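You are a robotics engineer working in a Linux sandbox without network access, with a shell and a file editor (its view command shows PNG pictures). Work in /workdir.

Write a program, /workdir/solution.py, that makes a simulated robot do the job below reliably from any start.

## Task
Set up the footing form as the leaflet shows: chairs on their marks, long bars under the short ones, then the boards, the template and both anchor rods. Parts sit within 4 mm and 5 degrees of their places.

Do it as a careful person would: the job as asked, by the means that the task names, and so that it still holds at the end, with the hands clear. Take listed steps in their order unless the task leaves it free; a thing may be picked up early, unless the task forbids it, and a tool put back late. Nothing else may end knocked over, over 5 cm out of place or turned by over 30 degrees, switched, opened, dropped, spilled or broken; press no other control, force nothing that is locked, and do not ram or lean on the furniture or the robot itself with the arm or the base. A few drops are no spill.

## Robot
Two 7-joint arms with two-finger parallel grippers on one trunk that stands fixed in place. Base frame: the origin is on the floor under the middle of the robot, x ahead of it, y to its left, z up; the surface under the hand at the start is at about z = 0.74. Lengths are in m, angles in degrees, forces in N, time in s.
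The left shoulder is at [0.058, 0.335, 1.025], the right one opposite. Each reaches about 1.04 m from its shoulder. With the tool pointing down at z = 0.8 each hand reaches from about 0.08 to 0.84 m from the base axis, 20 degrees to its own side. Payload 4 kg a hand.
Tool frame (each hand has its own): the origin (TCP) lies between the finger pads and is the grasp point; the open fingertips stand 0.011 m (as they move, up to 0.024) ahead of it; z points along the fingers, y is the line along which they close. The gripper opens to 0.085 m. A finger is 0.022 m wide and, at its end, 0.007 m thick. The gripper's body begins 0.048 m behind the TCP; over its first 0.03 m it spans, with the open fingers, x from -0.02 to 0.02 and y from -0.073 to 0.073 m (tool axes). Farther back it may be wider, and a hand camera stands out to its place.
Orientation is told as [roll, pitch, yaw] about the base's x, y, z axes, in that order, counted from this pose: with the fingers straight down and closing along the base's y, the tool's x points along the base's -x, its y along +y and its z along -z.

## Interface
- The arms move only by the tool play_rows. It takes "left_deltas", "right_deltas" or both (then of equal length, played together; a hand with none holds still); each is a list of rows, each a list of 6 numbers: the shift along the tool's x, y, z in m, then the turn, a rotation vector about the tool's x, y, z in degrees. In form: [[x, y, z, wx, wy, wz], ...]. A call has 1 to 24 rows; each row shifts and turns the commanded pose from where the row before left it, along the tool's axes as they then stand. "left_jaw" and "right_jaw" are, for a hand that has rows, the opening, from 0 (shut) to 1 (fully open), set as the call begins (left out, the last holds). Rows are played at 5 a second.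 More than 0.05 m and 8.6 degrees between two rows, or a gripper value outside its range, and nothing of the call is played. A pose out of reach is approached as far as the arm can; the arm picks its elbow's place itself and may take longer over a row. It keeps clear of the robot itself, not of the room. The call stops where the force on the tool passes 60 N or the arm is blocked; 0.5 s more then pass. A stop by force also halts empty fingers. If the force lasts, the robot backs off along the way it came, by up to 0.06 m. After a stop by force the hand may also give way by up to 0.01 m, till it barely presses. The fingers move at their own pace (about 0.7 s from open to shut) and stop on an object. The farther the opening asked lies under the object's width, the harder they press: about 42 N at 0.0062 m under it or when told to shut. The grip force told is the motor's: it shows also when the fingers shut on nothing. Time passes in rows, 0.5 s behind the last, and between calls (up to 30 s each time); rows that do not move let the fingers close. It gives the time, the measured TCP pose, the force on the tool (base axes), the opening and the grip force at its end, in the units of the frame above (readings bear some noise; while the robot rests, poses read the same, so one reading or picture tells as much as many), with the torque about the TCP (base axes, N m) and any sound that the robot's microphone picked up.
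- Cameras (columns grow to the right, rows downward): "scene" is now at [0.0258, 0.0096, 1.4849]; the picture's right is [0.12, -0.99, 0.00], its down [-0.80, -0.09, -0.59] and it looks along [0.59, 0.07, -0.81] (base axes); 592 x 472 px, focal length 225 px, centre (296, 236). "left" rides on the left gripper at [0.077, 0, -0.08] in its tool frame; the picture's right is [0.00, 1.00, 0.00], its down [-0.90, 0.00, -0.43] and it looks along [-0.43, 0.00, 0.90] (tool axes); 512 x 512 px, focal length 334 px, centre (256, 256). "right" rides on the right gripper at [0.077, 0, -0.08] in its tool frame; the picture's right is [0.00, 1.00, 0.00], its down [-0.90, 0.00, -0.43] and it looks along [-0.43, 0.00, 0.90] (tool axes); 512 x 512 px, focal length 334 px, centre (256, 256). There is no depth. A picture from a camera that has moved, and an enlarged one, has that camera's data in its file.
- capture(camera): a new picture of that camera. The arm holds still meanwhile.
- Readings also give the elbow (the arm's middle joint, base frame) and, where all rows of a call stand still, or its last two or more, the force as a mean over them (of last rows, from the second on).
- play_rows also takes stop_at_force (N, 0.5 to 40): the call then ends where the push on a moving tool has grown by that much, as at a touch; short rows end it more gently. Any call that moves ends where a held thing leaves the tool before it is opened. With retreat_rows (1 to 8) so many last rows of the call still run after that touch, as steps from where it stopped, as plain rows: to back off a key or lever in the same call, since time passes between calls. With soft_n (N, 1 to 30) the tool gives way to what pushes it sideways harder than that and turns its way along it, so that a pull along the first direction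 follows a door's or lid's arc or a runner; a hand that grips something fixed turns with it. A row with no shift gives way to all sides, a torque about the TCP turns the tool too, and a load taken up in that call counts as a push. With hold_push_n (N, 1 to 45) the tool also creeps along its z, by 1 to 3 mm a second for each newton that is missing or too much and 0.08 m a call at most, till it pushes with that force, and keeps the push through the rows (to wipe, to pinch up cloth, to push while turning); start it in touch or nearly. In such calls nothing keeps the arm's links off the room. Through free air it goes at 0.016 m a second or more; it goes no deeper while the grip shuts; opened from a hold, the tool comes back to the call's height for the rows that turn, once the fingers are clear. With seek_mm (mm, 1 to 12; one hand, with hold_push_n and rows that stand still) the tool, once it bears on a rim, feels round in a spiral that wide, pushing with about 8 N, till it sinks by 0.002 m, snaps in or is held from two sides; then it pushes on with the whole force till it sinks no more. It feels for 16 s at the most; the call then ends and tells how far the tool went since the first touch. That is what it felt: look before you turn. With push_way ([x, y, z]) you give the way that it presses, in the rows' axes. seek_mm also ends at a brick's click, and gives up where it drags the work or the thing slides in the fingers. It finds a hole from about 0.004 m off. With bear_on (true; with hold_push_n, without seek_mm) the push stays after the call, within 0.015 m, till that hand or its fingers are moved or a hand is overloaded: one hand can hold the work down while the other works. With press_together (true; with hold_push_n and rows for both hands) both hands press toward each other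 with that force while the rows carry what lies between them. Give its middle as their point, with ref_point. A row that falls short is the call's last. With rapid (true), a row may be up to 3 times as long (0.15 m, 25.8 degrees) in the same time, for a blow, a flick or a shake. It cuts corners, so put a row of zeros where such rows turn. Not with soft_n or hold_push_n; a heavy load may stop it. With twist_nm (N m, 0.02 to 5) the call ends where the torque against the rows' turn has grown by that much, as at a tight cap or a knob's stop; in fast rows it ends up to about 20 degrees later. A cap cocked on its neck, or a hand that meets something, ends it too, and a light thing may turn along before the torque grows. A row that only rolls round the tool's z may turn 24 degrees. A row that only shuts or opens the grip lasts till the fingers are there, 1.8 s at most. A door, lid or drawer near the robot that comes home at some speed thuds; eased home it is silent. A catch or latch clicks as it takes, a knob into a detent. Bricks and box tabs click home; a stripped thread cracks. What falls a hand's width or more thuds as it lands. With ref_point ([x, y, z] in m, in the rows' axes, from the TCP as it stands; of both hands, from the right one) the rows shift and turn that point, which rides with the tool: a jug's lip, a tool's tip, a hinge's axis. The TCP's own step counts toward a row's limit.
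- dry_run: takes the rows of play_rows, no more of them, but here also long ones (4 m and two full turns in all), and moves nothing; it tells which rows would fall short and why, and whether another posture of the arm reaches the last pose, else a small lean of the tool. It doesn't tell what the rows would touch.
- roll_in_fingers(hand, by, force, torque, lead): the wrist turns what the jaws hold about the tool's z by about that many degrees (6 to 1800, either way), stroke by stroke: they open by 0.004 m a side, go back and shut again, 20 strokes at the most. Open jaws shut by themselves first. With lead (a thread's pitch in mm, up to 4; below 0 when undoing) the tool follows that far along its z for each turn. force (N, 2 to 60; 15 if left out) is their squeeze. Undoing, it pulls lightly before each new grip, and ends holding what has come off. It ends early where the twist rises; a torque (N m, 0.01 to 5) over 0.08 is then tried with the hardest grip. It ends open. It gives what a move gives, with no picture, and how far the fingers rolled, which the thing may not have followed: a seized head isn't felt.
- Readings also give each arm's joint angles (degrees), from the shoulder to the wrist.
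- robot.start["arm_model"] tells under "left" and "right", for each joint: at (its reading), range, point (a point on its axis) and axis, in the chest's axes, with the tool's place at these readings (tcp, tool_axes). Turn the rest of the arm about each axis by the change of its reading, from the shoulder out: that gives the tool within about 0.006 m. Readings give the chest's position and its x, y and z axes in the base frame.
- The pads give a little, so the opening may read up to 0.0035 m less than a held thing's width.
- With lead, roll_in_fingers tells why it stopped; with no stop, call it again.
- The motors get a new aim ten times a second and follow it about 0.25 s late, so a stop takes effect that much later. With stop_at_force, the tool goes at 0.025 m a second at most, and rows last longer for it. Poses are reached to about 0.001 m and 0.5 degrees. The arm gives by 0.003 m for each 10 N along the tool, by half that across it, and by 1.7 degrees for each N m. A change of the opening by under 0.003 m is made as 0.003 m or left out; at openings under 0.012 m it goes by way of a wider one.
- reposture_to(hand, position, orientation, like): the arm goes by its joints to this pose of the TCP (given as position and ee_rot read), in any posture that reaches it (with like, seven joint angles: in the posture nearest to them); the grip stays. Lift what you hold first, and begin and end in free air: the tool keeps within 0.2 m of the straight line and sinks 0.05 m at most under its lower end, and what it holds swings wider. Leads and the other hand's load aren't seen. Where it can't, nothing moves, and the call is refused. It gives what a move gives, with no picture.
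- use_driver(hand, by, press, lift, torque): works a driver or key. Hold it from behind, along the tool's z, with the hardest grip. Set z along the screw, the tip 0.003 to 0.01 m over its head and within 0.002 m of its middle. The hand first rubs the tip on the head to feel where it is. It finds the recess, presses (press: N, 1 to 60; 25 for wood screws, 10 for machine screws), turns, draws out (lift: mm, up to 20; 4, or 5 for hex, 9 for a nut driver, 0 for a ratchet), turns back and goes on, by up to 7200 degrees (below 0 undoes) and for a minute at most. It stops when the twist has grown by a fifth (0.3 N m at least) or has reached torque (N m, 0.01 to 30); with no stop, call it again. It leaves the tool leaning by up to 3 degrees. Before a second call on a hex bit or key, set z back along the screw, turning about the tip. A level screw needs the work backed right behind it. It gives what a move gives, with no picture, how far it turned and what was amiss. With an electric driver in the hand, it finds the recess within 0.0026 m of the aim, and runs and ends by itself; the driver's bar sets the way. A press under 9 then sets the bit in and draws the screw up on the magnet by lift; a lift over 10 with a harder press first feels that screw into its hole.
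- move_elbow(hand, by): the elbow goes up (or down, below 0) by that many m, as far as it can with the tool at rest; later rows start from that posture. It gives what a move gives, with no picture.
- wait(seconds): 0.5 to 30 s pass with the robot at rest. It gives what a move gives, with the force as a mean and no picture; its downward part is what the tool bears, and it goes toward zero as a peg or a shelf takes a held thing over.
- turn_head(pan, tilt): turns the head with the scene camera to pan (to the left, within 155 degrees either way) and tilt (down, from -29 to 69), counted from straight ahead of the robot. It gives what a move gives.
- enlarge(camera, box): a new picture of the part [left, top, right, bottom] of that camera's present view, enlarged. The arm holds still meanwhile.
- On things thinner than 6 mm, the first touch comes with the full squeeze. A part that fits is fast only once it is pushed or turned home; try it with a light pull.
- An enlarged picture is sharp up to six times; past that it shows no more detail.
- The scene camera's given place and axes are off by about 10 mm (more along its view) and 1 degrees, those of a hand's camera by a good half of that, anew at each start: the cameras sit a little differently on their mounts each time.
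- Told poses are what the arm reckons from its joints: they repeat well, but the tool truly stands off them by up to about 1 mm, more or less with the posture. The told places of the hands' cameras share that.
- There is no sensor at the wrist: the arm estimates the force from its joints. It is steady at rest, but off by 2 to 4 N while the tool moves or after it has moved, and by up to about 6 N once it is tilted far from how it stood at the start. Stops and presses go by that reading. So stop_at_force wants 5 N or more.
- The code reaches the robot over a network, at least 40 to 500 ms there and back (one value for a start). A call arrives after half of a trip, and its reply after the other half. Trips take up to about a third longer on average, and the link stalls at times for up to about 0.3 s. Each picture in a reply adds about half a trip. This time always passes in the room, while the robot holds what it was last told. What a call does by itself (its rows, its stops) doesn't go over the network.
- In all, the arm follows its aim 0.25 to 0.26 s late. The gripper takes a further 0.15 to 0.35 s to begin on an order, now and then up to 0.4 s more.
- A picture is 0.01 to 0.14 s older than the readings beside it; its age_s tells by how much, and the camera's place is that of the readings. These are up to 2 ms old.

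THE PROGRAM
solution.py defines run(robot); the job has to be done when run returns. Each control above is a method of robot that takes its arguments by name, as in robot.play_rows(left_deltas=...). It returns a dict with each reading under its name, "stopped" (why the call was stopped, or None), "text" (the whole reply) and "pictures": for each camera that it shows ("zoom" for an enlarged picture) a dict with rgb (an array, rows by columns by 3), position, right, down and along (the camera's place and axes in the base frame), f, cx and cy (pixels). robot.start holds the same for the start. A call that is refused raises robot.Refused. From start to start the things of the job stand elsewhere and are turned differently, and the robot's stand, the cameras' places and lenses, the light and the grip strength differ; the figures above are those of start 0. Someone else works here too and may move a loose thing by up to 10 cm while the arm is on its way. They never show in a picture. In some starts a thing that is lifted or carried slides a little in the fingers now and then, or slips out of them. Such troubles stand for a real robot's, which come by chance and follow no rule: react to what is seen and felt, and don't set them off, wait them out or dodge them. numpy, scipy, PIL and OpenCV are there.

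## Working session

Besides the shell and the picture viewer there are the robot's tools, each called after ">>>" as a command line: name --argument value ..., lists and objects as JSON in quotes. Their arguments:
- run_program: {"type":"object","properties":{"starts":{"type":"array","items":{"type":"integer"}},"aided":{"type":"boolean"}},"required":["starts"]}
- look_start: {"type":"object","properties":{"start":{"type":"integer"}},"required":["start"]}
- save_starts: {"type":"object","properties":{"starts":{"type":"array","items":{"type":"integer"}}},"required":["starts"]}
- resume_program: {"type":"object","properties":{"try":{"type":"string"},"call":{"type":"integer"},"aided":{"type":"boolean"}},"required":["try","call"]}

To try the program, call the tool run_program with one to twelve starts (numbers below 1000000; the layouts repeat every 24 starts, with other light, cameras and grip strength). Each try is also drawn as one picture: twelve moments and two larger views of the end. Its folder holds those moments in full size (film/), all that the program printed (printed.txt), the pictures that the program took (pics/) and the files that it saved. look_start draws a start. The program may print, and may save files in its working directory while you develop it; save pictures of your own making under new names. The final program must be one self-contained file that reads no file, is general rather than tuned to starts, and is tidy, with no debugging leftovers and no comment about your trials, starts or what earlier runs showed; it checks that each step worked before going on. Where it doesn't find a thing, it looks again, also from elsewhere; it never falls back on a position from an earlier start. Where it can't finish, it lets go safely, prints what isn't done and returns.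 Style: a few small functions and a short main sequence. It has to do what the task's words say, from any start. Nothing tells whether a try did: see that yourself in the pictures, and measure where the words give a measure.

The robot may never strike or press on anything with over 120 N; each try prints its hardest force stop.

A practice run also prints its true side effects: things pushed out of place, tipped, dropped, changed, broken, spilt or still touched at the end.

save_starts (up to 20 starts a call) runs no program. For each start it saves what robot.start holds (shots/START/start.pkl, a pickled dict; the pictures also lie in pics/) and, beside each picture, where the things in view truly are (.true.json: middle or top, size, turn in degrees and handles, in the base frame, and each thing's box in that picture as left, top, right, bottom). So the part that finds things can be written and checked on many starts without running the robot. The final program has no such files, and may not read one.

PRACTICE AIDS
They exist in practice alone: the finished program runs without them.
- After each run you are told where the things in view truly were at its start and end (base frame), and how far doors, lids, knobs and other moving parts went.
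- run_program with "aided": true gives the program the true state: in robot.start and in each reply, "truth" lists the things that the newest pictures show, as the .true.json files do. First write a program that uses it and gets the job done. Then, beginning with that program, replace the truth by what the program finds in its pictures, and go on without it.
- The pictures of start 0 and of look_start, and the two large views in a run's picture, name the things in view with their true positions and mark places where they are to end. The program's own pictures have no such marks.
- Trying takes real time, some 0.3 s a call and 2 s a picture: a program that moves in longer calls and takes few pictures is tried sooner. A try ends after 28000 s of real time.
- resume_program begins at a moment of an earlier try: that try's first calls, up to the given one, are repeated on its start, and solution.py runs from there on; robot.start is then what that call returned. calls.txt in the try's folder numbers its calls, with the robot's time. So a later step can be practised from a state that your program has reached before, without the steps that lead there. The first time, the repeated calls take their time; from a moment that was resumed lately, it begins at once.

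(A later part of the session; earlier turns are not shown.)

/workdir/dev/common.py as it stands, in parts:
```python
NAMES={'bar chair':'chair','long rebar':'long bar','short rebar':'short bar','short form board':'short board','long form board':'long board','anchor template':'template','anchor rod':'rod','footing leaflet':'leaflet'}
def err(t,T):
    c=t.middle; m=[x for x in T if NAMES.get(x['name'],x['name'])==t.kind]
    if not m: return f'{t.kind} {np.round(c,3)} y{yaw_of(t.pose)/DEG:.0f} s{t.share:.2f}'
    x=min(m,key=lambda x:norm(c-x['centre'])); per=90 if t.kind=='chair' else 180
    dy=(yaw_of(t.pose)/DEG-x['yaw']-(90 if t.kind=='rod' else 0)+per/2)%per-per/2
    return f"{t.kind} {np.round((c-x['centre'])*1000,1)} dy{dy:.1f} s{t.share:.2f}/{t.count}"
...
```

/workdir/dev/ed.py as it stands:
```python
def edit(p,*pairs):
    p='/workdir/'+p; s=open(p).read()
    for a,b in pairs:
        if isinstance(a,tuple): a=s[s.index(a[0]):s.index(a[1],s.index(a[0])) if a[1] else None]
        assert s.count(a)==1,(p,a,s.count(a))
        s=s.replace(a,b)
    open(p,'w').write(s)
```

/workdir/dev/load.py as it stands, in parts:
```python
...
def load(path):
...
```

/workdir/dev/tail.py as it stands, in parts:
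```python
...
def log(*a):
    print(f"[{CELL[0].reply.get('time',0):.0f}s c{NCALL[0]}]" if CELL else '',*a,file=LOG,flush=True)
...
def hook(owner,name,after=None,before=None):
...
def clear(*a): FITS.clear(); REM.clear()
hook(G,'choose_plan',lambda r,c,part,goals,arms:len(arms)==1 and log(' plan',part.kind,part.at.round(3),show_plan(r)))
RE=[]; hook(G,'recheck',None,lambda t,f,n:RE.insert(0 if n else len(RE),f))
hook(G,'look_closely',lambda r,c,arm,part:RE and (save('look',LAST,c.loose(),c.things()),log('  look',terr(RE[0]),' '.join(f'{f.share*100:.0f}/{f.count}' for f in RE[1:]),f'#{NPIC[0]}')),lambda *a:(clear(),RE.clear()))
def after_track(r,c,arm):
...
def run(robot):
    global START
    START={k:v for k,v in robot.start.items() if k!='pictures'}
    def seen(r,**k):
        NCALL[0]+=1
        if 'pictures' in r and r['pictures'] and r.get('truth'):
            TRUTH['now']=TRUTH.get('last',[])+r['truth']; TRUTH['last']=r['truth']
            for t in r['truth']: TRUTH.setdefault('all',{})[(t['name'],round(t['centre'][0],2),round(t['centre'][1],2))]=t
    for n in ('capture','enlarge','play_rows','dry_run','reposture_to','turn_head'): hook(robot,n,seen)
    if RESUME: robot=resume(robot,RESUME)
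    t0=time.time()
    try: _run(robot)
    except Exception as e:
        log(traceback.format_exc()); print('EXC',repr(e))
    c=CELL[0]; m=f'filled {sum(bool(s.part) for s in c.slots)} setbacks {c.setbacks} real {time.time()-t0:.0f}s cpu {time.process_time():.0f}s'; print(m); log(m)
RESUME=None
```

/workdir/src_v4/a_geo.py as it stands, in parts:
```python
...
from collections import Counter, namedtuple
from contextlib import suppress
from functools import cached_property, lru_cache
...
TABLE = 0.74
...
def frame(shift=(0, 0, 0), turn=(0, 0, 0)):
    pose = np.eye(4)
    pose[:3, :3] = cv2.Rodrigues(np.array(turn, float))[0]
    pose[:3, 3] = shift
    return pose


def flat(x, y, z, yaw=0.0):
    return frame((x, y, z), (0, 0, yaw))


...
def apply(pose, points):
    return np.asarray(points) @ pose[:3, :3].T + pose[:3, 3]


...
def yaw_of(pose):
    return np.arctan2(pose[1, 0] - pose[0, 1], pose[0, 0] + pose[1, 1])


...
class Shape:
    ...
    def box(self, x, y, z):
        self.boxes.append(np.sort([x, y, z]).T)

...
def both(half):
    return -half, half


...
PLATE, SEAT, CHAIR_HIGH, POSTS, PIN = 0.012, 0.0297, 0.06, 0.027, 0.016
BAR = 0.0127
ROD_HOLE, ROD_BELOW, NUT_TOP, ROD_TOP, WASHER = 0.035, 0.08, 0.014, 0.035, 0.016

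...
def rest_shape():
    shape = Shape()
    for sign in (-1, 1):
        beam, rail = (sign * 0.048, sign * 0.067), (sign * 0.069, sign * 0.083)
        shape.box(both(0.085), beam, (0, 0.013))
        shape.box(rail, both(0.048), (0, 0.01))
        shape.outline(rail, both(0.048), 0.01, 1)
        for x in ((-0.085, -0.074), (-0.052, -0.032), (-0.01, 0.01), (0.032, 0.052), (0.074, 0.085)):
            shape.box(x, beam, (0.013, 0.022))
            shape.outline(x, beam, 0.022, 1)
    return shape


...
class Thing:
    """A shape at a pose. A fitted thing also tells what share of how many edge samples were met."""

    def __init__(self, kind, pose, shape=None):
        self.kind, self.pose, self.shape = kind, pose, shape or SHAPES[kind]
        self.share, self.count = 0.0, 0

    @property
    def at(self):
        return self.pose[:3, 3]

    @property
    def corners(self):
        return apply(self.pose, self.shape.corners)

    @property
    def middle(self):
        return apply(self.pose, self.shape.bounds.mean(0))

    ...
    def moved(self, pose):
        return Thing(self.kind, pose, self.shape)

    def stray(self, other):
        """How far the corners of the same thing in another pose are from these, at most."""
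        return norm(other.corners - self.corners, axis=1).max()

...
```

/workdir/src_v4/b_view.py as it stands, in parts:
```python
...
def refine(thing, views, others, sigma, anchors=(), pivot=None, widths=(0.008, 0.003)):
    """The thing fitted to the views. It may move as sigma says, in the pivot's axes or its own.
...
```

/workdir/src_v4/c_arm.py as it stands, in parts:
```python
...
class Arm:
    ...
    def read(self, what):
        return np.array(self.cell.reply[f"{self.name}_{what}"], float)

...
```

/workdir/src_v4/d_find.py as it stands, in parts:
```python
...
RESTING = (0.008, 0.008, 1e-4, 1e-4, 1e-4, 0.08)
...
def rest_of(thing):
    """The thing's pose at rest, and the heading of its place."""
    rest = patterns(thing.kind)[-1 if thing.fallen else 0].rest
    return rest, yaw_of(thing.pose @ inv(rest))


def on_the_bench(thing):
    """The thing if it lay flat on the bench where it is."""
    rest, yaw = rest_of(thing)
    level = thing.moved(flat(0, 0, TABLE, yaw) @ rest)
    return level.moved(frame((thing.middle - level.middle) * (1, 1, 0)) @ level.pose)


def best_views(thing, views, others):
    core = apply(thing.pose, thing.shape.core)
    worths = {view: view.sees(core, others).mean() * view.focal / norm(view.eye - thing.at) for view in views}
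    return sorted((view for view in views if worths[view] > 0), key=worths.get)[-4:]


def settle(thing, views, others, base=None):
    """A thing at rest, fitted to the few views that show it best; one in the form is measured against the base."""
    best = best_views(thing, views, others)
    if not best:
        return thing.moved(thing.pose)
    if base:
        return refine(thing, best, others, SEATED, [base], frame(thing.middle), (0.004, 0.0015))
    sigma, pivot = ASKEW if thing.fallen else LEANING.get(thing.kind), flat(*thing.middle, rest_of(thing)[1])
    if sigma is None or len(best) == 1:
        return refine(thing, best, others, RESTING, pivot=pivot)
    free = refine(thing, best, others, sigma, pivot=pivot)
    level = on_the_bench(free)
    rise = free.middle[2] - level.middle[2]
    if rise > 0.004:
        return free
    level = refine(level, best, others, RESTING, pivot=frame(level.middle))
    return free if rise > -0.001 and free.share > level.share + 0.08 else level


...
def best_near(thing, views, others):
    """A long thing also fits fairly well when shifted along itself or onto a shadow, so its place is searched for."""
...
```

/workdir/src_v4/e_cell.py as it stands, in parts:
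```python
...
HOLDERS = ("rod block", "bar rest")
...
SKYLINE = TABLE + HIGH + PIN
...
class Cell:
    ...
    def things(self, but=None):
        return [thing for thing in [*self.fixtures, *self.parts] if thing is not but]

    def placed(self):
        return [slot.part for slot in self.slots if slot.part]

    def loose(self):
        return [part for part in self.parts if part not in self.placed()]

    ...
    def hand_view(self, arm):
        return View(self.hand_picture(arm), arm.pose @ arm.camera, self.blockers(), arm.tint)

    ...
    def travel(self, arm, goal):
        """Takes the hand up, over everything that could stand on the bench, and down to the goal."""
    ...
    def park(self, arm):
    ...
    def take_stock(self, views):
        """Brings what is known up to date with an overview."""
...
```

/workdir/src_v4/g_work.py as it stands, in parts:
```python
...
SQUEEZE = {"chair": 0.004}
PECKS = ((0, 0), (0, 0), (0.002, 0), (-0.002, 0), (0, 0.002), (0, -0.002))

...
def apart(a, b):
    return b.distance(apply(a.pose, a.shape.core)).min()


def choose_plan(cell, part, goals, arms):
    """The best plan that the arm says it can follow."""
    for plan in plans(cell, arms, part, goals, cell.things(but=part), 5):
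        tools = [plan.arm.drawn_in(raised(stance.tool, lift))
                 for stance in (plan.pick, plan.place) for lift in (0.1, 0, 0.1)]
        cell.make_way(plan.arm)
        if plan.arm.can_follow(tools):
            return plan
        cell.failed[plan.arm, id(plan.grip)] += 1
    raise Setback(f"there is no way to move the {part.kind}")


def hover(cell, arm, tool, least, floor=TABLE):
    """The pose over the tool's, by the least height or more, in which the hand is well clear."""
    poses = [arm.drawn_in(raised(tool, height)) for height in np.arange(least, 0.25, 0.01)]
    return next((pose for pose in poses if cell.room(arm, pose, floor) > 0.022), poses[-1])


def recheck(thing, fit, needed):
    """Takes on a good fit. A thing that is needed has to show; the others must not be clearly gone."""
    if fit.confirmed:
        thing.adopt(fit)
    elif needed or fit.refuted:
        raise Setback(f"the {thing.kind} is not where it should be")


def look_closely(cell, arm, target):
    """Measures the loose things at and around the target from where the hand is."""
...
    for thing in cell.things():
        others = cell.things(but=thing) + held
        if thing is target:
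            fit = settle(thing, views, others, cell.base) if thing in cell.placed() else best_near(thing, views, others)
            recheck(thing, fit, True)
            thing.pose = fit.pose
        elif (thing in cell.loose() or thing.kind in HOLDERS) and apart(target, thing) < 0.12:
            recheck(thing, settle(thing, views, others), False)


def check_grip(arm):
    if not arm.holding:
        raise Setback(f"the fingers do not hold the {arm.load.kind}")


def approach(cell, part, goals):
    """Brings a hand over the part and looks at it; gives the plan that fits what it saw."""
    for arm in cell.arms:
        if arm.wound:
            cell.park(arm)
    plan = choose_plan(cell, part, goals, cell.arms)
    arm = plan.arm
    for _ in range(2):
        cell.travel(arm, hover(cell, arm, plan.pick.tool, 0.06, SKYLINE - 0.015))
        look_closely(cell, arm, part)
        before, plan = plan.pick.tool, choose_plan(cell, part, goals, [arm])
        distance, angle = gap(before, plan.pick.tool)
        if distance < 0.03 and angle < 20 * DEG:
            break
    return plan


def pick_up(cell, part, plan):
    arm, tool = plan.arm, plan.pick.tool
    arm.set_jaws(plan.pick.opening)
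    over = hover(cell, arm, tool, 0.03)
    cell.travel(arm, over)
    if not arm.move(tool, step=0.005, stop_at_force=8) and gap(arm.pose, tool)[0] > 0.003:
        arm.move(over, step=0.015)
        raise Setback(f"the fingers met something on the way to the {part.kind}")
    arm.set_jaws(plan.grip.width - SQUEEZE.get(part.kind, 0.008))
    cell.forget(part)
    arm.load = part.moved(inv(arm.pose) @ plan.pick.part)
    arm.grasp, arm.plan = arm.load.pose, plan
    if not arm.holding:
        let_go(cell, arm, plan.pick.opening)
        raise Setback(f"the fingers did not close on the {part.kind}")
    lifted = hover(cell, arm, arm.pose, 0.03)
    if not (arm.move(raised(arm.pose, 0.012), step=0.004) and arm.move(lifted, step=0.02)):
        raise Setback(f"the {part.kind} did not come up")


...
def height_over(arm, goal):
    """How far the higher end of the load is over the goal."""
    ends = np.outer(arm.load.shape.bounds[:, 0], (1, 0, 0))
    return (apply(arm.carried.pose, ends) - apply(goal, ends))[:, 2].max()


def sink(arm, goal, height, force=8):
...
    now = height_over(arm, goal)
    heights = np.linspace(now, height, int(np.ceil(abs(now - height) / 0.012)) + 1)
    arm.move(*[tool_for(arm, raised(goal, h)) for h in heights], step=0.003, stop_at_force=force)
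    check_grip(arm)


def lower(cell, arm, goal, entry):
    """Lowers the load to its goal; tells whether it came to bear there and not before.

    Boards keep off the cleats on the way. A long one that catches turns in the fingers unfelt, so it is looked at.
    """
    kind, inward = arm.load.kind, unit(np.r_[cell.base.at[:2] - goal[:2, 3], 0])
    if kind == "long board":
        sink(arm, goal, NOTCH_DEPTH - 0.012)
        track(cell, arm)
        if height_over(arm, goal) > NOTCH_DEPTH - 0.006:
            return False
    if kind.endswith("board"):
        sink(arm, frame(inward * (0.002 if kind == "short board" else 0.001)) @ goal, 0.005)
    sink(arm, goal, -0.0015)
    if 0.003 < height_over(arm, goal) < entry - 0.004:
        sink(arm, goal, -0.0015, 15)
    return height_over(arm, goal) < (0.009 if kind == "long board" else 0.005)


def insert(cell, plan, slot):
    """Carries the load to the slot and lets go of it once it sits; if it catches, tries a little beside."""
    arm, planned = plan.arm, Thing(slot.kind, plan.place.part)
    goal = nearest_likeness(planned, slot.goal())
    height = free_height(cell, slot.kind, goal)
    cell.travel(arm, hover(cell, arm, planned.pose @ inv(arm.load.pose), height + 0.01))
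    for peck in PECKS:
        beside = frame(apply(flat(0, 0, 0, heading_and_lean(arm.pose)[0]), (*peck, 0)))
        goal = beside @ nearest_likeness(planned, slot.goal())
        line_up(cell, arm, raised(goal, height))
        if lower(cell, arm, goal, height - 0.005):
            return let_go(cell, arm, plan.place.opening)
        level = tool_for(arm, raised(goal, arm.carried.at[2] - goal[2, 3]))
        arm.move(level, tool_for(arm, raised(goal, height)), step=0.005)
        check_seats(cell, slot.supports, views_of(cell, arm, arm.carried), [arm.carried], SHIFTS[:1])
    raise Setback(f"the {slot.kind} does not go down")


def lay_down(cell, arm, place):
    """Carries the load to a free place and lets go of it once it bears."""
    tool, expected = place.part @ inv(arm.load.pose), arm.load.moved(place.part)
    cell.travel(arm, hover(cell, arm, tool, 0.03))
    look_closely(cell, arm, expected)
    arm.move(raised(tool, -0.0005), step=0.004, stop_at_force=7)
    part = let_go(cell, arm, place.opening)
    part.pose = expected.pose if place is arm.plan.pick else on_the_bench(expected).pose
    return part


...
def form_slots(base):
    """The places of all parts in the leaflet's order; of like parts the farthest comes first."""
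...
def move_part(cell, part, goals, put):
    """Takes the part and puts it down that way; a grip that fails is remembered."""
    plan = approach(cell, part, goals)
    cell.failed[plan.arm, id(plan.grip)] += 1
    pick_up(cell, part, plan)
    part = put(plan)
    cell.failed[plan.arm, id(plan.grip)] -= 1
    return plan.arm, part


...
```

```bash
cd /workdir && cat > /tmp/e7.py <<'EOF'
exec(open('dev/ed.py').read())
edit('src/a_geo.py',('from contextlib import suppress','from contextlib import contextmanager, suppress'),
('BAR = 0.0127\n','BAR, GROOVE = 0.0127, 0.0127\n'),
('shape.box(both(0.085), beam, (0, 0.013))','shape.box(both(0.085), beam, (0, GROOVE))'),
('shape.box(x, beam, (0.013, 0.022))','shape.box(x, beam, (GROOVE, 0.022))'),
('''    @property
    def refuted(self):
        return self.share < 0.38 and self.count > 80
''','''    @property
    def refuted(self):
        return self.share < 0.38 and self.count > 70
'''))
edit('src/d_find.py',
(('def on_the_bench','def best_views'),'''def lying_flat(thing, others=()):
    """The thing if it lay flat where it is: on the bench, or a bar in a groove of the bar rest."""
    rest, yaw = rest_of(thing)
    racked = any((abs(apply(inv(other.pose), thing.middle)[:2]) < (0.07, 0.05)).all()
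                 for other in others if other.kind == "bar rest" and thing.kind.endswith("bar"))
    level = thing.moved(flat(0, 0, TABLE + GROOVE * racked, yaw) @ rest)
    return level.moved(frame((thing.middle - level.middle) * (1, 1, 0)) @ level.pose)


'''),
('''    if sigma is None or len(best) == 1:
        return refine(thing, best, others, RESTING, pivot=pivot)
''','''    if sigma is None or len(best) == 1:
        return refine(thing, best, others, RESTING, pivot=pivot)
'''),
('level = on_the_bench(free)','level = lying_flat(free, others)'))
edit('src/g_work.py',
('on_the_bench(expected).pose','lying_flat(expected).pose'),
('''PECKS = (''','''LEEWAY = {"chair": 0.018, "long board": 0.009}
PECKS = ('''),
(('def look_closely','def check_grip'),'''def look_closely(cell, arm, target, needed=True):
    """Measures the loose things at and around the target from where the hand is."""
    views, held = [cell.hand_view(arm)], [arm.carried] if arm.load else []
    for thing in cell.things():
        others = cell.things(but=thing) + held
        if thing is target:
            fit = settle(thing, views, others, cell.base) if thing in cell.placed() else best_near(thing, views, others)
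            recheck(thing, fit, needed)
            thing.pose = fit.pose if needed else thing.pose
        elif (thing in cell.loose() or thing.kind in HOLDERS) and apart(target, thing) < 0.12:
            recheck(thing, settle(thing, views, others), False)


'''),
(('def approach','def pick_up'),'''@contextmanager
def on_trial(cell, plan):
    """Counts the plan's grip as one that has failed, unless all goes well."""
    cell.failed[plan.arm, id(plan.grip)] += 1
    yield
    cell.failed[plan.arm, id(plan.grip)] -= 1


def approach(cell, part, goals):
    """Looks at the part from over all things and from close by; gives the plan that fits what was seen."""
    for arm in cell.arms:
        if arm.wound:
            cell.park(arm)
    plan = choose_plan(cell, part, goals, cell.arms)
    for height, floor, needed in ((0.06, SKYLINE - 0.015, True), (0.03, TABLE, False)):
        with on_trial(cell, plan):
            cell.travel(plan.arm, hover(cell, plan.arm, plan.pick.tool, height, floor))
            look_closely(cell, plan.arm, part, needed)
        plan = choose_plan(cell, part, goals, [plan.arm])
    return plan


'''),
('''    cell.failed[plan.arm, id(plan.grip)] += 1
    pick_up(cell, part, plan)
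    part = put(plan)
    cell.failed[plan.arm, id(plan.grip)] -= 1
    return plan.arm, part
''','''    with on_trial(cell, plan):
        pick_up(cell, part, plan)
        return plan.arm, put(plan)
'''),
('"""Takes the part and puts it down that way; a grip that fails is remembered."""','"""Takes the part and puts it down that way."""'),
(('''    Boards keep off the cleats''','''    kind, inward'''),'''    Boards keep off the cleats on the way. A long one that catches turns in the fingers unfelt, so it is looked at.
    A load that has slid in the fingers is lowered till it is felt to bear.
    """
'''),
(('''    sink(arm, goal, -0.0015)
''','def insert'),'''    slid, leeway = arm.load.stray(arm.load.moved(inv(arm.plan.grip.tool))), LEEWAY.get(kind, 0.005)
    sink(arm, goal, -slid if slid > 0.007 else -0.0015)
    if 0.003 < height_over(arm, goal) < max(entry - 0.004, leeway):
        sink(arm, goal, -0.0015, 15)
    return height_over(arm, goal) < leeway


'''),
)
edit('dev/t7.py',('on_the_bench','lying_flat'))
edit('dev/tail.py',("lambda r,c,arm,part:RE and","lambda r,c,arm,part,n=1:RE and"),
("hook(G,'recheck',None,lambda t,f,n:RE.insert(0 if n else len(RE),f))","TG=[0]; hook(G,'recheck',None,lambda t,f,n:RE.insert(0 if t is TG[0] else len(RE),f))"),
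("lambda *a:(clear(),RE.clear())","lambda c,arm,t,*a:(clear(),RE.clear(),TG.__setitem__(0,t))"),
("    c=CELL[0]; m=","""    c=CELL[0]
    if TRUTH.get('now') and c.base:
        T=robot.capture(camera='scene').get('truth'); b=[x for x in T if x['name']=='casting board'][0]; E=[]
        for s in form_slots(flat(*b['centre'][:2],TABLE+PLATE,yaw_of(c.base.pose))):
            m=Thing(s.kind,s.pose).middle; d=min([x['centre']-m for x in T if NAMES.get(x['name'])==s.kind] or [m],key=norm)
            if norm(d)<0.06: E.append((round(norm(d)*1000,1),s.kind))
        log('FINAL',len(E),sorted(E)[::-1][:3]); print(len(E),sorted(E)[::-1][:2])
    m="""))
EOF
python3 /tmp/e7.py; dev/build.sh dev/common.py dev/tail.py; cat > /tmp/t.py <<'EOF'
exec(open('dev/load.py').read())
for p in sys.argv[1:]:
    c,vs,T=load(p); c.take_stock(vs); print(p,len(c.parts),[err(t,T)+f' z{t.at[2]:.4f}' for t in c.parts if 'bar' in t.kind and t.at[2]>0.749 and t.at[2]<0.77])
EOF
dev/par.sh /tmp/t.py runs/018_start106/data{0,1,2}.pkl runs/018_start110 runs/018_start109 runs/018_start99
```

```text
runs/018_start106/data0.pkl 15 ['long bar [-1.4  0.6  0. ] dy-0.6 s0.95/419 z0.7590', 'short bar [-1.1  0.5  0. ] dy-0.6 s0.96/324 z0.7590', 'long bar [-0.5  0.9  0. ] dy-0.6 s0.77/408 z0.7590']
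runs/018_start106/data2.pkl 15 ['long bar [-0.5  0.4  0. ] dy-0.1 s0.00/0 z0.7590']
runs/018_start109 15 ['long bar [-0.4  0.2  0. ] dy-0.3 s0.96/400 z0.7590', 'short bar [-0.7  0.6  0. ] dy-0.4 s0.97/340 z0.7590', 'long bar [-0.   0.5  0. ] dy-0.3 s0.93/385 z0.7590']
runs/018_start106/data1.pkl 15 ['short bar [-0.7  0.1 -0.5] dy-0.8 s0.00/0 z0.7585', 'long bar [1.5 1.1 0. ] dy-0.9 s0.00/0 z0.7590', 'long bar [-1.  -1.3 -0. ] dy-0.9 s0.87/426 z0.7590']
runs/018_start110 15 ['short bar [0.3 0.4 0. ] dy-0.0 s0.97/324 z0.7590', 'long bar [0.1 0.5 0. ] dy-0.0 s0.92/379 z0.7590', 'long bar [0. 1. 0.] dy-0.0 s0.89/408 z0.7590']
runs/018_start99 15 ['short bar [0.5 0.1 0. ] dy-0.2 s0.97/359 z0.7590', 'long bar [-0.7  0.7 -0. ] dy-0.2 s0.77/398 z0.7590']
```

```bash
cd /workdir && ls && wc -l src/*.py
```

```text
dev
pics
runs
shots
solution.py
src
src_v1
src_v2
src_v3
src_v4
start0
stock
  421 src/a_geo.py
  174 src/b_view.py
  176 src/c_arm.py
  367 src/d_find.py
  192 src/e_cell.py
  202 src/f_plan.py
  470 src/g_work.py
 2002 total
```

```bash
cd /workdir && cat src/g_work.py
```

```text
# ---------------------------------------------------------------- moving a part

FIRM_IN_HAND = (0.0007, 0.0005, 0.0007, 0.005, 0.005, 0.005)
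SLID_IN_HAND = (0.006, 0.001, 0.006, 0.015, 0.1, 0.015)
SLIDES = [frame((x, 0, z), (0, turn, 0)) for x, z, turn
          in sorted(product((0, -0.012, 0.012), (0, 0.01), (0, -0.2, 0.2)), key=np.count_nonzero)]
SHIFTS = [np.eye(4)] + [frame(shift * way) for shift in (0.01, -0.01, 0.022, -0.022) for way in np.eye(3)[:2]]
SQUEEZE = {"chair": 0.004}
LEEWAY = {"chair": 0.018, "long board": 0.009}
PECKS = ((0, 0), (0, 0), (0.002, 0), (-0.002, 0), (0, 0.002), (0, -0.002))


def nearest_likeness(part, pose):
    return max(likenesses(part.kind, pose), key=lambda same: same[:3, 0] @ part.pose[:3, 0])


def misfit(part, pose):
    """How far the part's middle is from where the pose would have it, and by what angle it is turned."""
    same = part.moved(nearest_likeness(part, pose))
    axes = (part.pose[:3, 0], same.pose[:3, 0])
    angle = np.arcsin(min(norm(np.cross(*axes)), 1)) if part.kind in ROUND else gap(part.pose, same.pose)[1]
    return norm(part.middle - same.middle), angle


def apart(a, b):
    return b.distance(apply(a.pose, a.shape.core)).min()


def choose_plan(cell, part, goals, arms):
    """The best plan that the arm says it can follow."""
    for plan in plans(cell, arms, part, goals, cell.things(but=part), 5):
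        tools = [plan.arm.drawn_in(raised(stance.tool, lift))
                 for stance in (plan.pick, plan.place) for lift in (0.1, 0, 0.1)]
        cell.make_way(plan.arm)
        if plan.arm.can_follow(tools):
            return plan
        cell.failed[plan.arm, id(plan.grip)] += 1
    raise Setback(f"there is no way to move the {part.kind}")


def hover(cell, arm, tool, least, floor=TABLE):
    """The pose over the tool's, by the least height or more, in which the hand is well clear."""
    poses = [arm.drawn_in(raised(tool, height)) for height in np.arange(least, 0.25, 0.01)]
    return next((pose for pose in poses if cell.room(arm, pose, floor) > 0.022), poses[-1])


def recheck(thing, fit, needed):
    """Takes on a good fit. A thing that is needed has to show; the others must not be clearly gone."""
    if fit.confirmed:
        thing.adopt(fit)
    elif needed or fit.refuted:
        raise Setback(f"the {thing.kind} is not where it should be")


def look_closely(cell, arm, target, needed=True):
    """Measures the loose things at and around the target from where the hand is."""
    views, held = [cell.hand_view(arm)], [arm.carried] if arm.load else []
    for thing in cell.things():
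        others = cell.things(but=thing) + held
        if thing is target:
            fit = settle(thing, views, others, cell.base) if thing in cell.placed() else best_near(thing, views, others)
            recheck(thing, fit, needed)
            thing.pose = fit.pose if needed else thing.pose
        elif (thing in cell.loose() or thing.kind in HOLDERS) and apart(target, thing) < 0.12:
            recheck(thing, settle(thing, views, others), False)


def check_grip(arm):
    if not arm.holding:
        raise Setback(f"the fingers do not hold the {arm.load.kind}")


@contextmanager
def on_trial(cell, plan):
    """Counts the plan's grip as one that has failed, unless all goes well."""
    cell.failed[plan.arm, id(plan.grip)] += 1
    yield
    cell.failed[plan.arm, id(plan.grip)] -= 1


def approach(cell, part, goals):
    """Looks at the part from over all things and from close by; gives the plan that fits what was seen."""
    for arm in cell.arms:
        if arm.wound:
            cell.park(arm)
    plan = choose_plan(cell, part, goals, cell.arms)
    for height, floor, needed in ((0.06, SKYLINE - 0.015, True), (0.03, TABLE, False)):
        with on_trial(cell, plan):
            cell.travel(plan.arm, hover(cell, plan.arm, plan.pick.tool, height, floor))
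            look_closely(cell, plan.arm, part, needed)
        plan = choose_plan(cell, part, goals, [plan.arm])
    return plan


def pick_up(cell, part, plan):
    arm, tool = plan.arm, plan.pick.tool
    arm.set_jaws(plan.pick.opening)
    over = hover(cell, arm, tool, 0.03)
    cell.travel(arm, over)
    if not arm.move(tool, step=0.005, stop_at_force=8) and gap(arm.pose, tool)[0] > 0.003:
        arm.move(over, step=0.015)
        raise Setback(f"the fingers met something on the way to the {part.kind}")
    arm.set_jaws(plan.grip.width - SQUEEZE.get(part.kind, 0.008))
    cell.forget(part)
    arm.load = part.moved(inv(arm.pose) @ plan.pick.part)
    arm.grasp, arm.plan = arm.load.pose, plan
    if not arm.holding:
        let_go(cell, arm, plan.pick.opening)
        raise Setback(f"the fingers did not close on the {part.kind}")
    lifted = hover(cell, arm, arm.pose, 0.03)
    if not (arm.move(raised(arm.pose, 0.012), step=0.004) and arm.move(lifted, step=0.02)):
        raise Setback(f"the {part.kind} did not come up")


def views_of(cell, arm, part):
    around = part.middle + 0.08 * np.vstack([np.eye(3), -np.eye(3)])
    return [cell.hand_view(arm), cell.scene_view(np.vstack([part.corners, around]))]


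def remeasure(part, views, others, anchors, pivot, tight, wide, jumps):
    """The part fitted close to where it is thought to be, unless a place further off fits clearly better."""
    best = near = refine(part, views, others, tight, anchors, pivot, (0.003, 0.0015))
    for jump in jumps:
        if best.share > (0.8 if jump is jumps[0] else 0.7):
            break
        guess = part.moved(pivot @ jump @ inv(pivot) @ part.pose)
        fit = refine(guess, views, others, wide, anchors, pivot, (0.008, 0.004, 0.0015))
        if fit.share > max(best.share, near.share + 0.1):
            best = fit
    return best


def track(cell, arm):
    """Measures where the part in the fingers is among the things around it."""
    check_grip(arm)
    part = arm.load.moved(arm.pose @ arm.grasp)
    anchors = [thing for thing in [cell.base, *cell.placed()] if apart(part, thing) < 0.12]
    views, pivot = views_of(cell, arm, part), arm.pose @ frame((0, 0, 0.015))
    fit = remeasure(part, views, cell.things(), anchors, pivot, FIRM_IN_HAND, SLID_IN_HAND, SLIDES)
    if fit.share < 0.5:
        raise Setback(f"the {part.kind} does not show in the fingers")
    arm.load.pose = inv(arm.pose) @ fit.pose
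    if part.stray(fit) > 0.003:
        arm.grasp = arm.load.pose


def tool_for(arm, pose):
    """The tool's pose that brings the load to that pose. A round load need not roll; a board leans if it has to."""
    if arm.load.kind in ROUND:
        turn = inv(pose) @ arm.carried.pose
        pose = pose @ frame(turn=(np.arctan2(turn[2, 1] - turn[1, 2], turn[1, 1] + turn[2, 2]), 0, 0))
    tools = np.array([leaning for leaning, _ in leanings(arm.load.kind, pose)]) @ inv(arm.load.pose)
    return arm.drawn_in(tools[np.maximum(norm(arm.span(tools), axis=1), REACH).argmin()])


def free_height(cell, kind, pose):
    """How far over its goal a part is clear of everything, also when it is a little off."""
    skin = apply(pose, SHAPES[kind].skin)
    return next(height for height in np.arange(0.01, 0.3, 0.002)
                if all(clearance(skin + (x, y, height), 0, cell.things(), 0.005) > 0.004
                       for x, y in product(both(0.004), repeat=2)))


def line_up(cell, arm, pose):
    """Brings the load to the pose by looking and correcting, till a look changes little."""
    for _ in range(4):
        before = arm.carried
        track(cell, arm)
        change = before.stray(arm.carried)
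        if not arm.move(tool_for(arm, pose), step=0.01):
            raise Setback("the hand was stopped while lining up")
        if change < 0.002:
            return


def height_over(arm, goal):
    """How far the higher end of the load is over the goal."""
    ends = np.outer(arm.load.shape.bounds[:, 0], (1, 0, 0))
    return (apply(arm.carried.pose, ends) - apply(goal, ends))[:, 2].max()


def sink(arm, goal, height, force=8):
    """Lowers the load to that height over the goal, or till it bears with that force."""
    now = height_over(arm, goal)
    heights = np.linspace(now, height, int(np.ceil(abs(now - height) / 0.012)) + 1)
    arm.move(*[tool_for(arm, raised(goal, h)) for h in heights], step=0.003, stop_at_force=force)
    check_grip(arm)


def lower(cell, arm, goal, entry):
    """Lowers the load to its goal; tells whether it came to bear there and not before.

    Boards keep off the cleats on the way. A long one that catches turns in the fingers unfelt, so it is looked at.
    A load that has slid in the fingers is lowered till it is felt to bear.
    """
    kind, inward = arm.load.kind, unit(np.r_[cell.base.at[:2] - goal[:2, 3], 0])
    if kind == "long board":
        sink(arm, goal, NOTCH_DEPTH - 0.012)
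        track(cell, arm)
        if height_over(arm, goal) > NOTCH_DEPTH - 0.006:
            return False
    if kind.endswith("board"):
        sink(arm, frame(inward * (0.002 if kind == "short board" else 0.001)) @ goal, 0.005)
    slid, leeway = arm.load.stray(arm.load.moved(inv(arm.plan.grip.tool))), LEEWAY.get(kind, 0.005)
    sink(arm, goal, -slid if slid > 0.007 else -0.0015)
    if 0.003 < height_over(arm, goal) < max(entry - 0.004, leeway):
        sink(arm, goal, -0.0015, 15)
    return height_over(arm, goal) < leeway


def insert(cell, plan, slot):
    """Carries the load to the slot and lets go of it once it sits; if it catches, tries a little beside."""
    arm, planned = plan.arm, Thing(slot.kind, plan.place.part)
    goal = nearest_likeness(planned, slot.goal())
    height = free_height(cell, slot.kind, goal)
    cell.travel(arm, hover(cell, arm, planned.pose @ inv(arm.load.pose), height + 0.01))
    for peck in PECKS:
        beside = frame(apply(flat(0, 0, 0, heading_and_lean(arm.pose)[0]), (*peck, 0)))
        goal = beside @ nearest_likeness(planned, slot.goal())
        line_up(cell, arm, raised(goal, height))
        if lower(cell, arm, goal, height - 0.005):
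            return let_go(cell, arm, plan.place.opening)
        level = tool_for(arm, raised(goal, arm.carried.at[2] - goal[2, 3]))
        arm.move(level, tool_for(arm, raised(goal, height)), step=0.005)
        check_seats(cell, slot.supports, views_of(cell, arm, arm.carried), [arm.carried], SHIFTS[:1])
    raise Setback(f"the {slot.kind} does not go down")


def lay_down(cell, arm, place):
    """Carries the load to a free place and lets go of it once it bears."""
    tool, expected = place.part @ inv(arm.load.pose), arm.load.moved(place.part)
    cell.travel(arm, hover(cell, arm, tool, 0.03))
    look_closely(cell, arm, expected)
    arm.move(raised(tool, -0.0005), step=0.004, stop_at_force=7)
    part = let_go(cell, arm, place.opening)
    part.pose = expected.pose if place is arm.plan.pick else lying_flat(expected).pose
    return part


def let_go(cell, arm, opening):
    """Opens the fingers and lifts them clear; gives the part as it was left."""
    part, arm.load = arm.carried, None
    arm.set_jaws(opening)
    cell.parts.append(part)
    arm.move(hover(cell, arm, arm.pose, 0.05), step=0.015)
    arm.set_jaws(FULL_OPEN)
    return part


def check_seats(cell, slots, views, held=(), jumps=()):
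    """Measures the parts that have been placed in these slots."""
    for slot in [slot for slot in slots if slot.part]:
        others, pivot = [*cell.things(but=slot.part), *held], frame(slot.part.middle)
        recheck(slot.part, remeasure(slot.part, views, others, [cell.base], pivot, SEATED, UNSEATED, jumps), False)
        if not slot.holds(slot.part):
            raise Setback(f"the {slot.kind} seems to have been pushed from its place")


def inspect(cell, arm, part, expected):
    """Measures a part that has just been set down, and checks the form around it."""
    cell.go_look(arm, part.middle, 0.26)
    part.pose = expected
    views, others = views_of(cell, arm, part), cell.things(but=part)
    cell.check_base(views)
    recheck(part, remeasure(part, views, others, [cell.base], frame(part.middle), SEATED, UNSEATED, SHIFTS), True)
    check_seats(cell, cell.slots, views)


# ---------------------------------------------------------------- the form

class Slot:
    """A place in the form, with the slots that it rests on and the part that fills it."""

    def __init__(self, kind, pose, tolerance, supports=()):
        self.kind, self.pose, self.tolerance, self.supports = kind, pose, tolerance, supports
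        self.part, self.visits, self.tries = None, 0, 0

    def holds(self, part, distance=0.004, angle=5 * DEG):
        return part.kind == self.kind and all(np.less(misfit(part, self.pose), (distance, angle)))

    def goal(self):
        """The pose, moved part of the way along with the parts that it rests on."""
        if not self.supports:
            return self.pose
        back = inv(self.pose)
        along = np.array([apply(back, support.pose[:3, 3])[0] for support in self.supports])
        shifts = []
        for x, support in zip(along, self.supports):
            moved = support.part.pose @ inv(nearest_likeness(support.part, support.pose))
            shifts.append(apply(back @ moved @ self.pose, (x, 0, 0)) - (x, 0, 0))
        yaw = (shifts[1][1] - shifts[0][1]) / (along[1] - along[0]) if len(shifts) > 1 else 0
        shift = self.pose[:3, :3] @ (np.mean(shifts, 0) * (not self.kind.endswith("bar"), 1, 1))
        return frame((*0.6 * shift[:2], 0)) @ self.pose @ flat(0, 0, 0, 0.6 * yaw)


def form_slots(base):
    """The places of all parts in the leaflet's order; of like parts the farthest comes first."""
    def slots(kind, tolerance, poses, under=()):
        made = [Slot(kind, base @ pose, tolerance) for pose in poses]
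        for slot in made:
            slot.supports = [other for other in under if crosses(slot, other)]
        return sorted(made, key=lambda slot: -slot.pose[0, 3])

    def crosses(*pair):
        a, b = (Thing(slot.kind, inv(base) @ slot.pose).corners[:, :2] for slot in pair)
        return (a.min(0) < b.max(0)).all() and (b.min(0) < a.max(0)).all()

    across, upright = np.pi / 2, (0, -np.pi / 2, 0)
    chairs = slots("chair", 0.0022, [flat(x, y, 0) for x in both(MARK_X) for y in both(MARK_Y)])
    long_bars = slots("long bar", 0.0028, [flat(0, y, SEAT + BAR / 2) for y in both(MARK_Y)], chairs)
    short_bars = slots("short bar", 0.0028, [flat(x, 0, SEAT + 1.5 * BAR, across) for x in both(MARK_X)], chairs)
    short_boards = slots("short board", 0.002, [flat(x, 0, 0, across) for x in both(WALL_X)])
    long_boards = slots("long board", 0.0035, [flat(0, y, 0) for y in both(WALL_Y)], short_boards)
    template = slots("template", 0.003, [flat(0, 0, HIGH)], short_boards)
    rods = slots("rod", 0.0035, [frame((x, 0, HIGH + THICK), upright) for x in both(ROD_HOLE)], template)
    return chairs + long_bars + short_bars + short_boards + long_boards + template + rods


def goals_of(cell, kind):
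    return [way for slot in cell.slots if slot.kind == kind for way in ways_to_place(kind, slot.pose)]


def move_part(cell, part, goals, put):
    """Takes the part and puts it down that way."""
    plan = approach(cell, part, goals)
    with on_trial(cell, plan):
        pick_up(cell, part, plan)
        return plan.arm, put(plan)


def set_aside(cell, part, later=()):
    """Sets the part, or else a neighbour that keeps the hand from it, where it is easy to take.

    One that has fallen over is stood up, or else laid where that can be done.
    """
    neighbours = [other for other in cell.loose() if other is not part and apart(part, other) < 0.05]
    for thing in [part, *sorted(neighbours, key=lambda other: apart(part, other))]:
        places, others = goals_of(cell, thing.kind), cell.things(but=thing)
        for pattern in patterns(thing.kind)[:1 + thing.fallen]:
            places = places and spare_places(cell, thing, pattern.rest, places, [*others, *later])
            if places and cost_of(cell, thing, places, others) < np.inf:
                return move_part(cell, thing, places, lambda plan: lay_down(cell, plan.arm, plan.place))
    raise Setback(f"there is no way to move the {part.kind}")


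def in_the_way(cell, slot, part):
    """What has to be moved before the part goes into the slot, and the things to come that it has to keep clear of."""
    kinds = [other.kind for other in cell.slots]
    goal = Thing(slot.kind, slot.pose)
    for other in cell.slots[::-1]:
        if other.part and kinds.index(other.kind) > kinds.index(slot.kind):
            return other.part, []
    for other in cell.loose():
        if other is not part and apart(other, goal) < 0.015:
            return other, []
    if slot.kind == "short board" and slot.visits <= 4:
        walls = [Thing(other.kind, other.pose) for other in cell.slots if other.kind != "rod" and not other.part]
        for rod in cell.loose():
            if rod.kind == "rod" and cost_of(cell, rod, goals_of(cell, "rod"), cell.things(but=rod) + walls) > 14:
                return rod, walls
    return None


def choose_part(cell, slot, goals):
    """The part that lies at the slot already, or else the one that is easiest to bring; and the cost of that."""
    parts = [part for part in cell.loose() if part.kind == slot.kind]
    if not parts:
        raise Setback(f"no {slot.kind} is to be seen")
    near = [part for part in parts if apart(part, Thing(slot.kind, slot.pose)) < 0.01]
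    costs = {part: np.inf if part.fallen else cost_of(cell, part, goals, cell.things(but=part))
             for part in near or parts}
    return min(costs.items(), key=lambda choice: choice[1])


def fill(cell, slot):
    """Puts a part in the slot and checks that it sits there, or makes way for that."""
    slot.visits += 1
    if slot.visits % 8 == 0:
        raise Setback(f"the {slot.kind} does not come to sit")
    goal = slot.goal()
    goals = ways_to_place(slot.kind, goal)
    part, cost = choose_part(cell, slot, goals)
    hindrance = in_the_way(cell, slot, part)
    if hindrance or cost == np.inf:
        set_aside(cell, *hindrance or [part])
        return
    arm, part = move_part(cell, part, goals, lambda plan: insert(cell, plan, slot))
    inspect(cell, arm, part, goal)
    if slot.holds(part, min(slot.tolerance + 0.0005 * slot.tries, 0.0037), 4 * DEG):
        slot.part = part
    slot.tries += 1


# ---------------------------------------------------------------- the job

MOST_SETBACKS = 20


def put_away(cell, arm):
    """Sets the load down in a free place, or where it came from, or else straight down."""
    part, grip, others = arm.carried, arm.plan.grip, cell.things()
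    places = spare_places(cell, part, PATTERNS[part.kind].rest, goals_of(cell, part.kind), others)
    spare = [best_stance(grip, places, strains(arm, grip, places), others, part.moved)] if places else []
    for place in [*spare, arm.plan.pick]:
        with suppress(Setback):
            if place.cost < np.inf and arm.squeezing:
                return lay_down(cell, arm, place)
    if arm.squeezing:
        arm.move(arm.drawn_in(raised(arm.pose, TABLE - arm.carried.corners[:, 2].min())), step=0.005, stop_at_force=7)
        let_go(cell, arm, arm.opening + 0.012)


def empty_hand(cell, arm):
    if arm.load and arm.squeezing:
        put_away(cell, arm)
    if arm.load:
        arm.load = None
        arm.set_jaws(arm.plan.pick.opening)
    cell.park(arm)
    arm.set_jaws(FULL_OPEN)


def look_round(cell):
    """Finds out how things stand."""
    if not cell.base:
        cell.calibrate()
        cell.slots = form_slots(cell.base.pose)
    views = cell.overview()
    try:
        cell.check_base(views)
    except Setback:
        cell.base = None
        raise
    cell.take_stock(views)
    if cell.setbacks < 2 and any(map(cell.missing, PARTS)):
        raise Setback("not all parts are to be seen")


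def build(cell):
    while not all(slot.part for slot in cell.slots):
        fill(cell, next(slot for slot in cell.slots if not slot.part))


def clear_hands(cell):
    for arm in sorted(cell.arms, key=lambda arm: arm.load is None):
        try:
            empty_hand(cell, arm)
        except (Setback, cell.robot.Refused) as setback:
            print(f"The {arm.name} hand is not parked:", setback)


def report(cell):
    done = Counter(part.kind for part in cell.placed())
    undone = [f"{count - done[kind]} x {kind}" for kind, count in PARTS.items() if done[kind] < count]
    print("Not in place: " + ", ".join(undone) if undone else "The form is set up.")


def run(robot):
    cell = Cell(robot)
    while len(cell.placed()) < sum(PARTS.values()) and cell.setbacks < MOST_SETBACKS:
        try:
            look_round(cell)
            build(cell)
        except (Setback, robot.Refused) as setback:
            print("Looking again:", setback)
            cell.setbacks += 1
        clear_hands(cell)
    report(cell)
```

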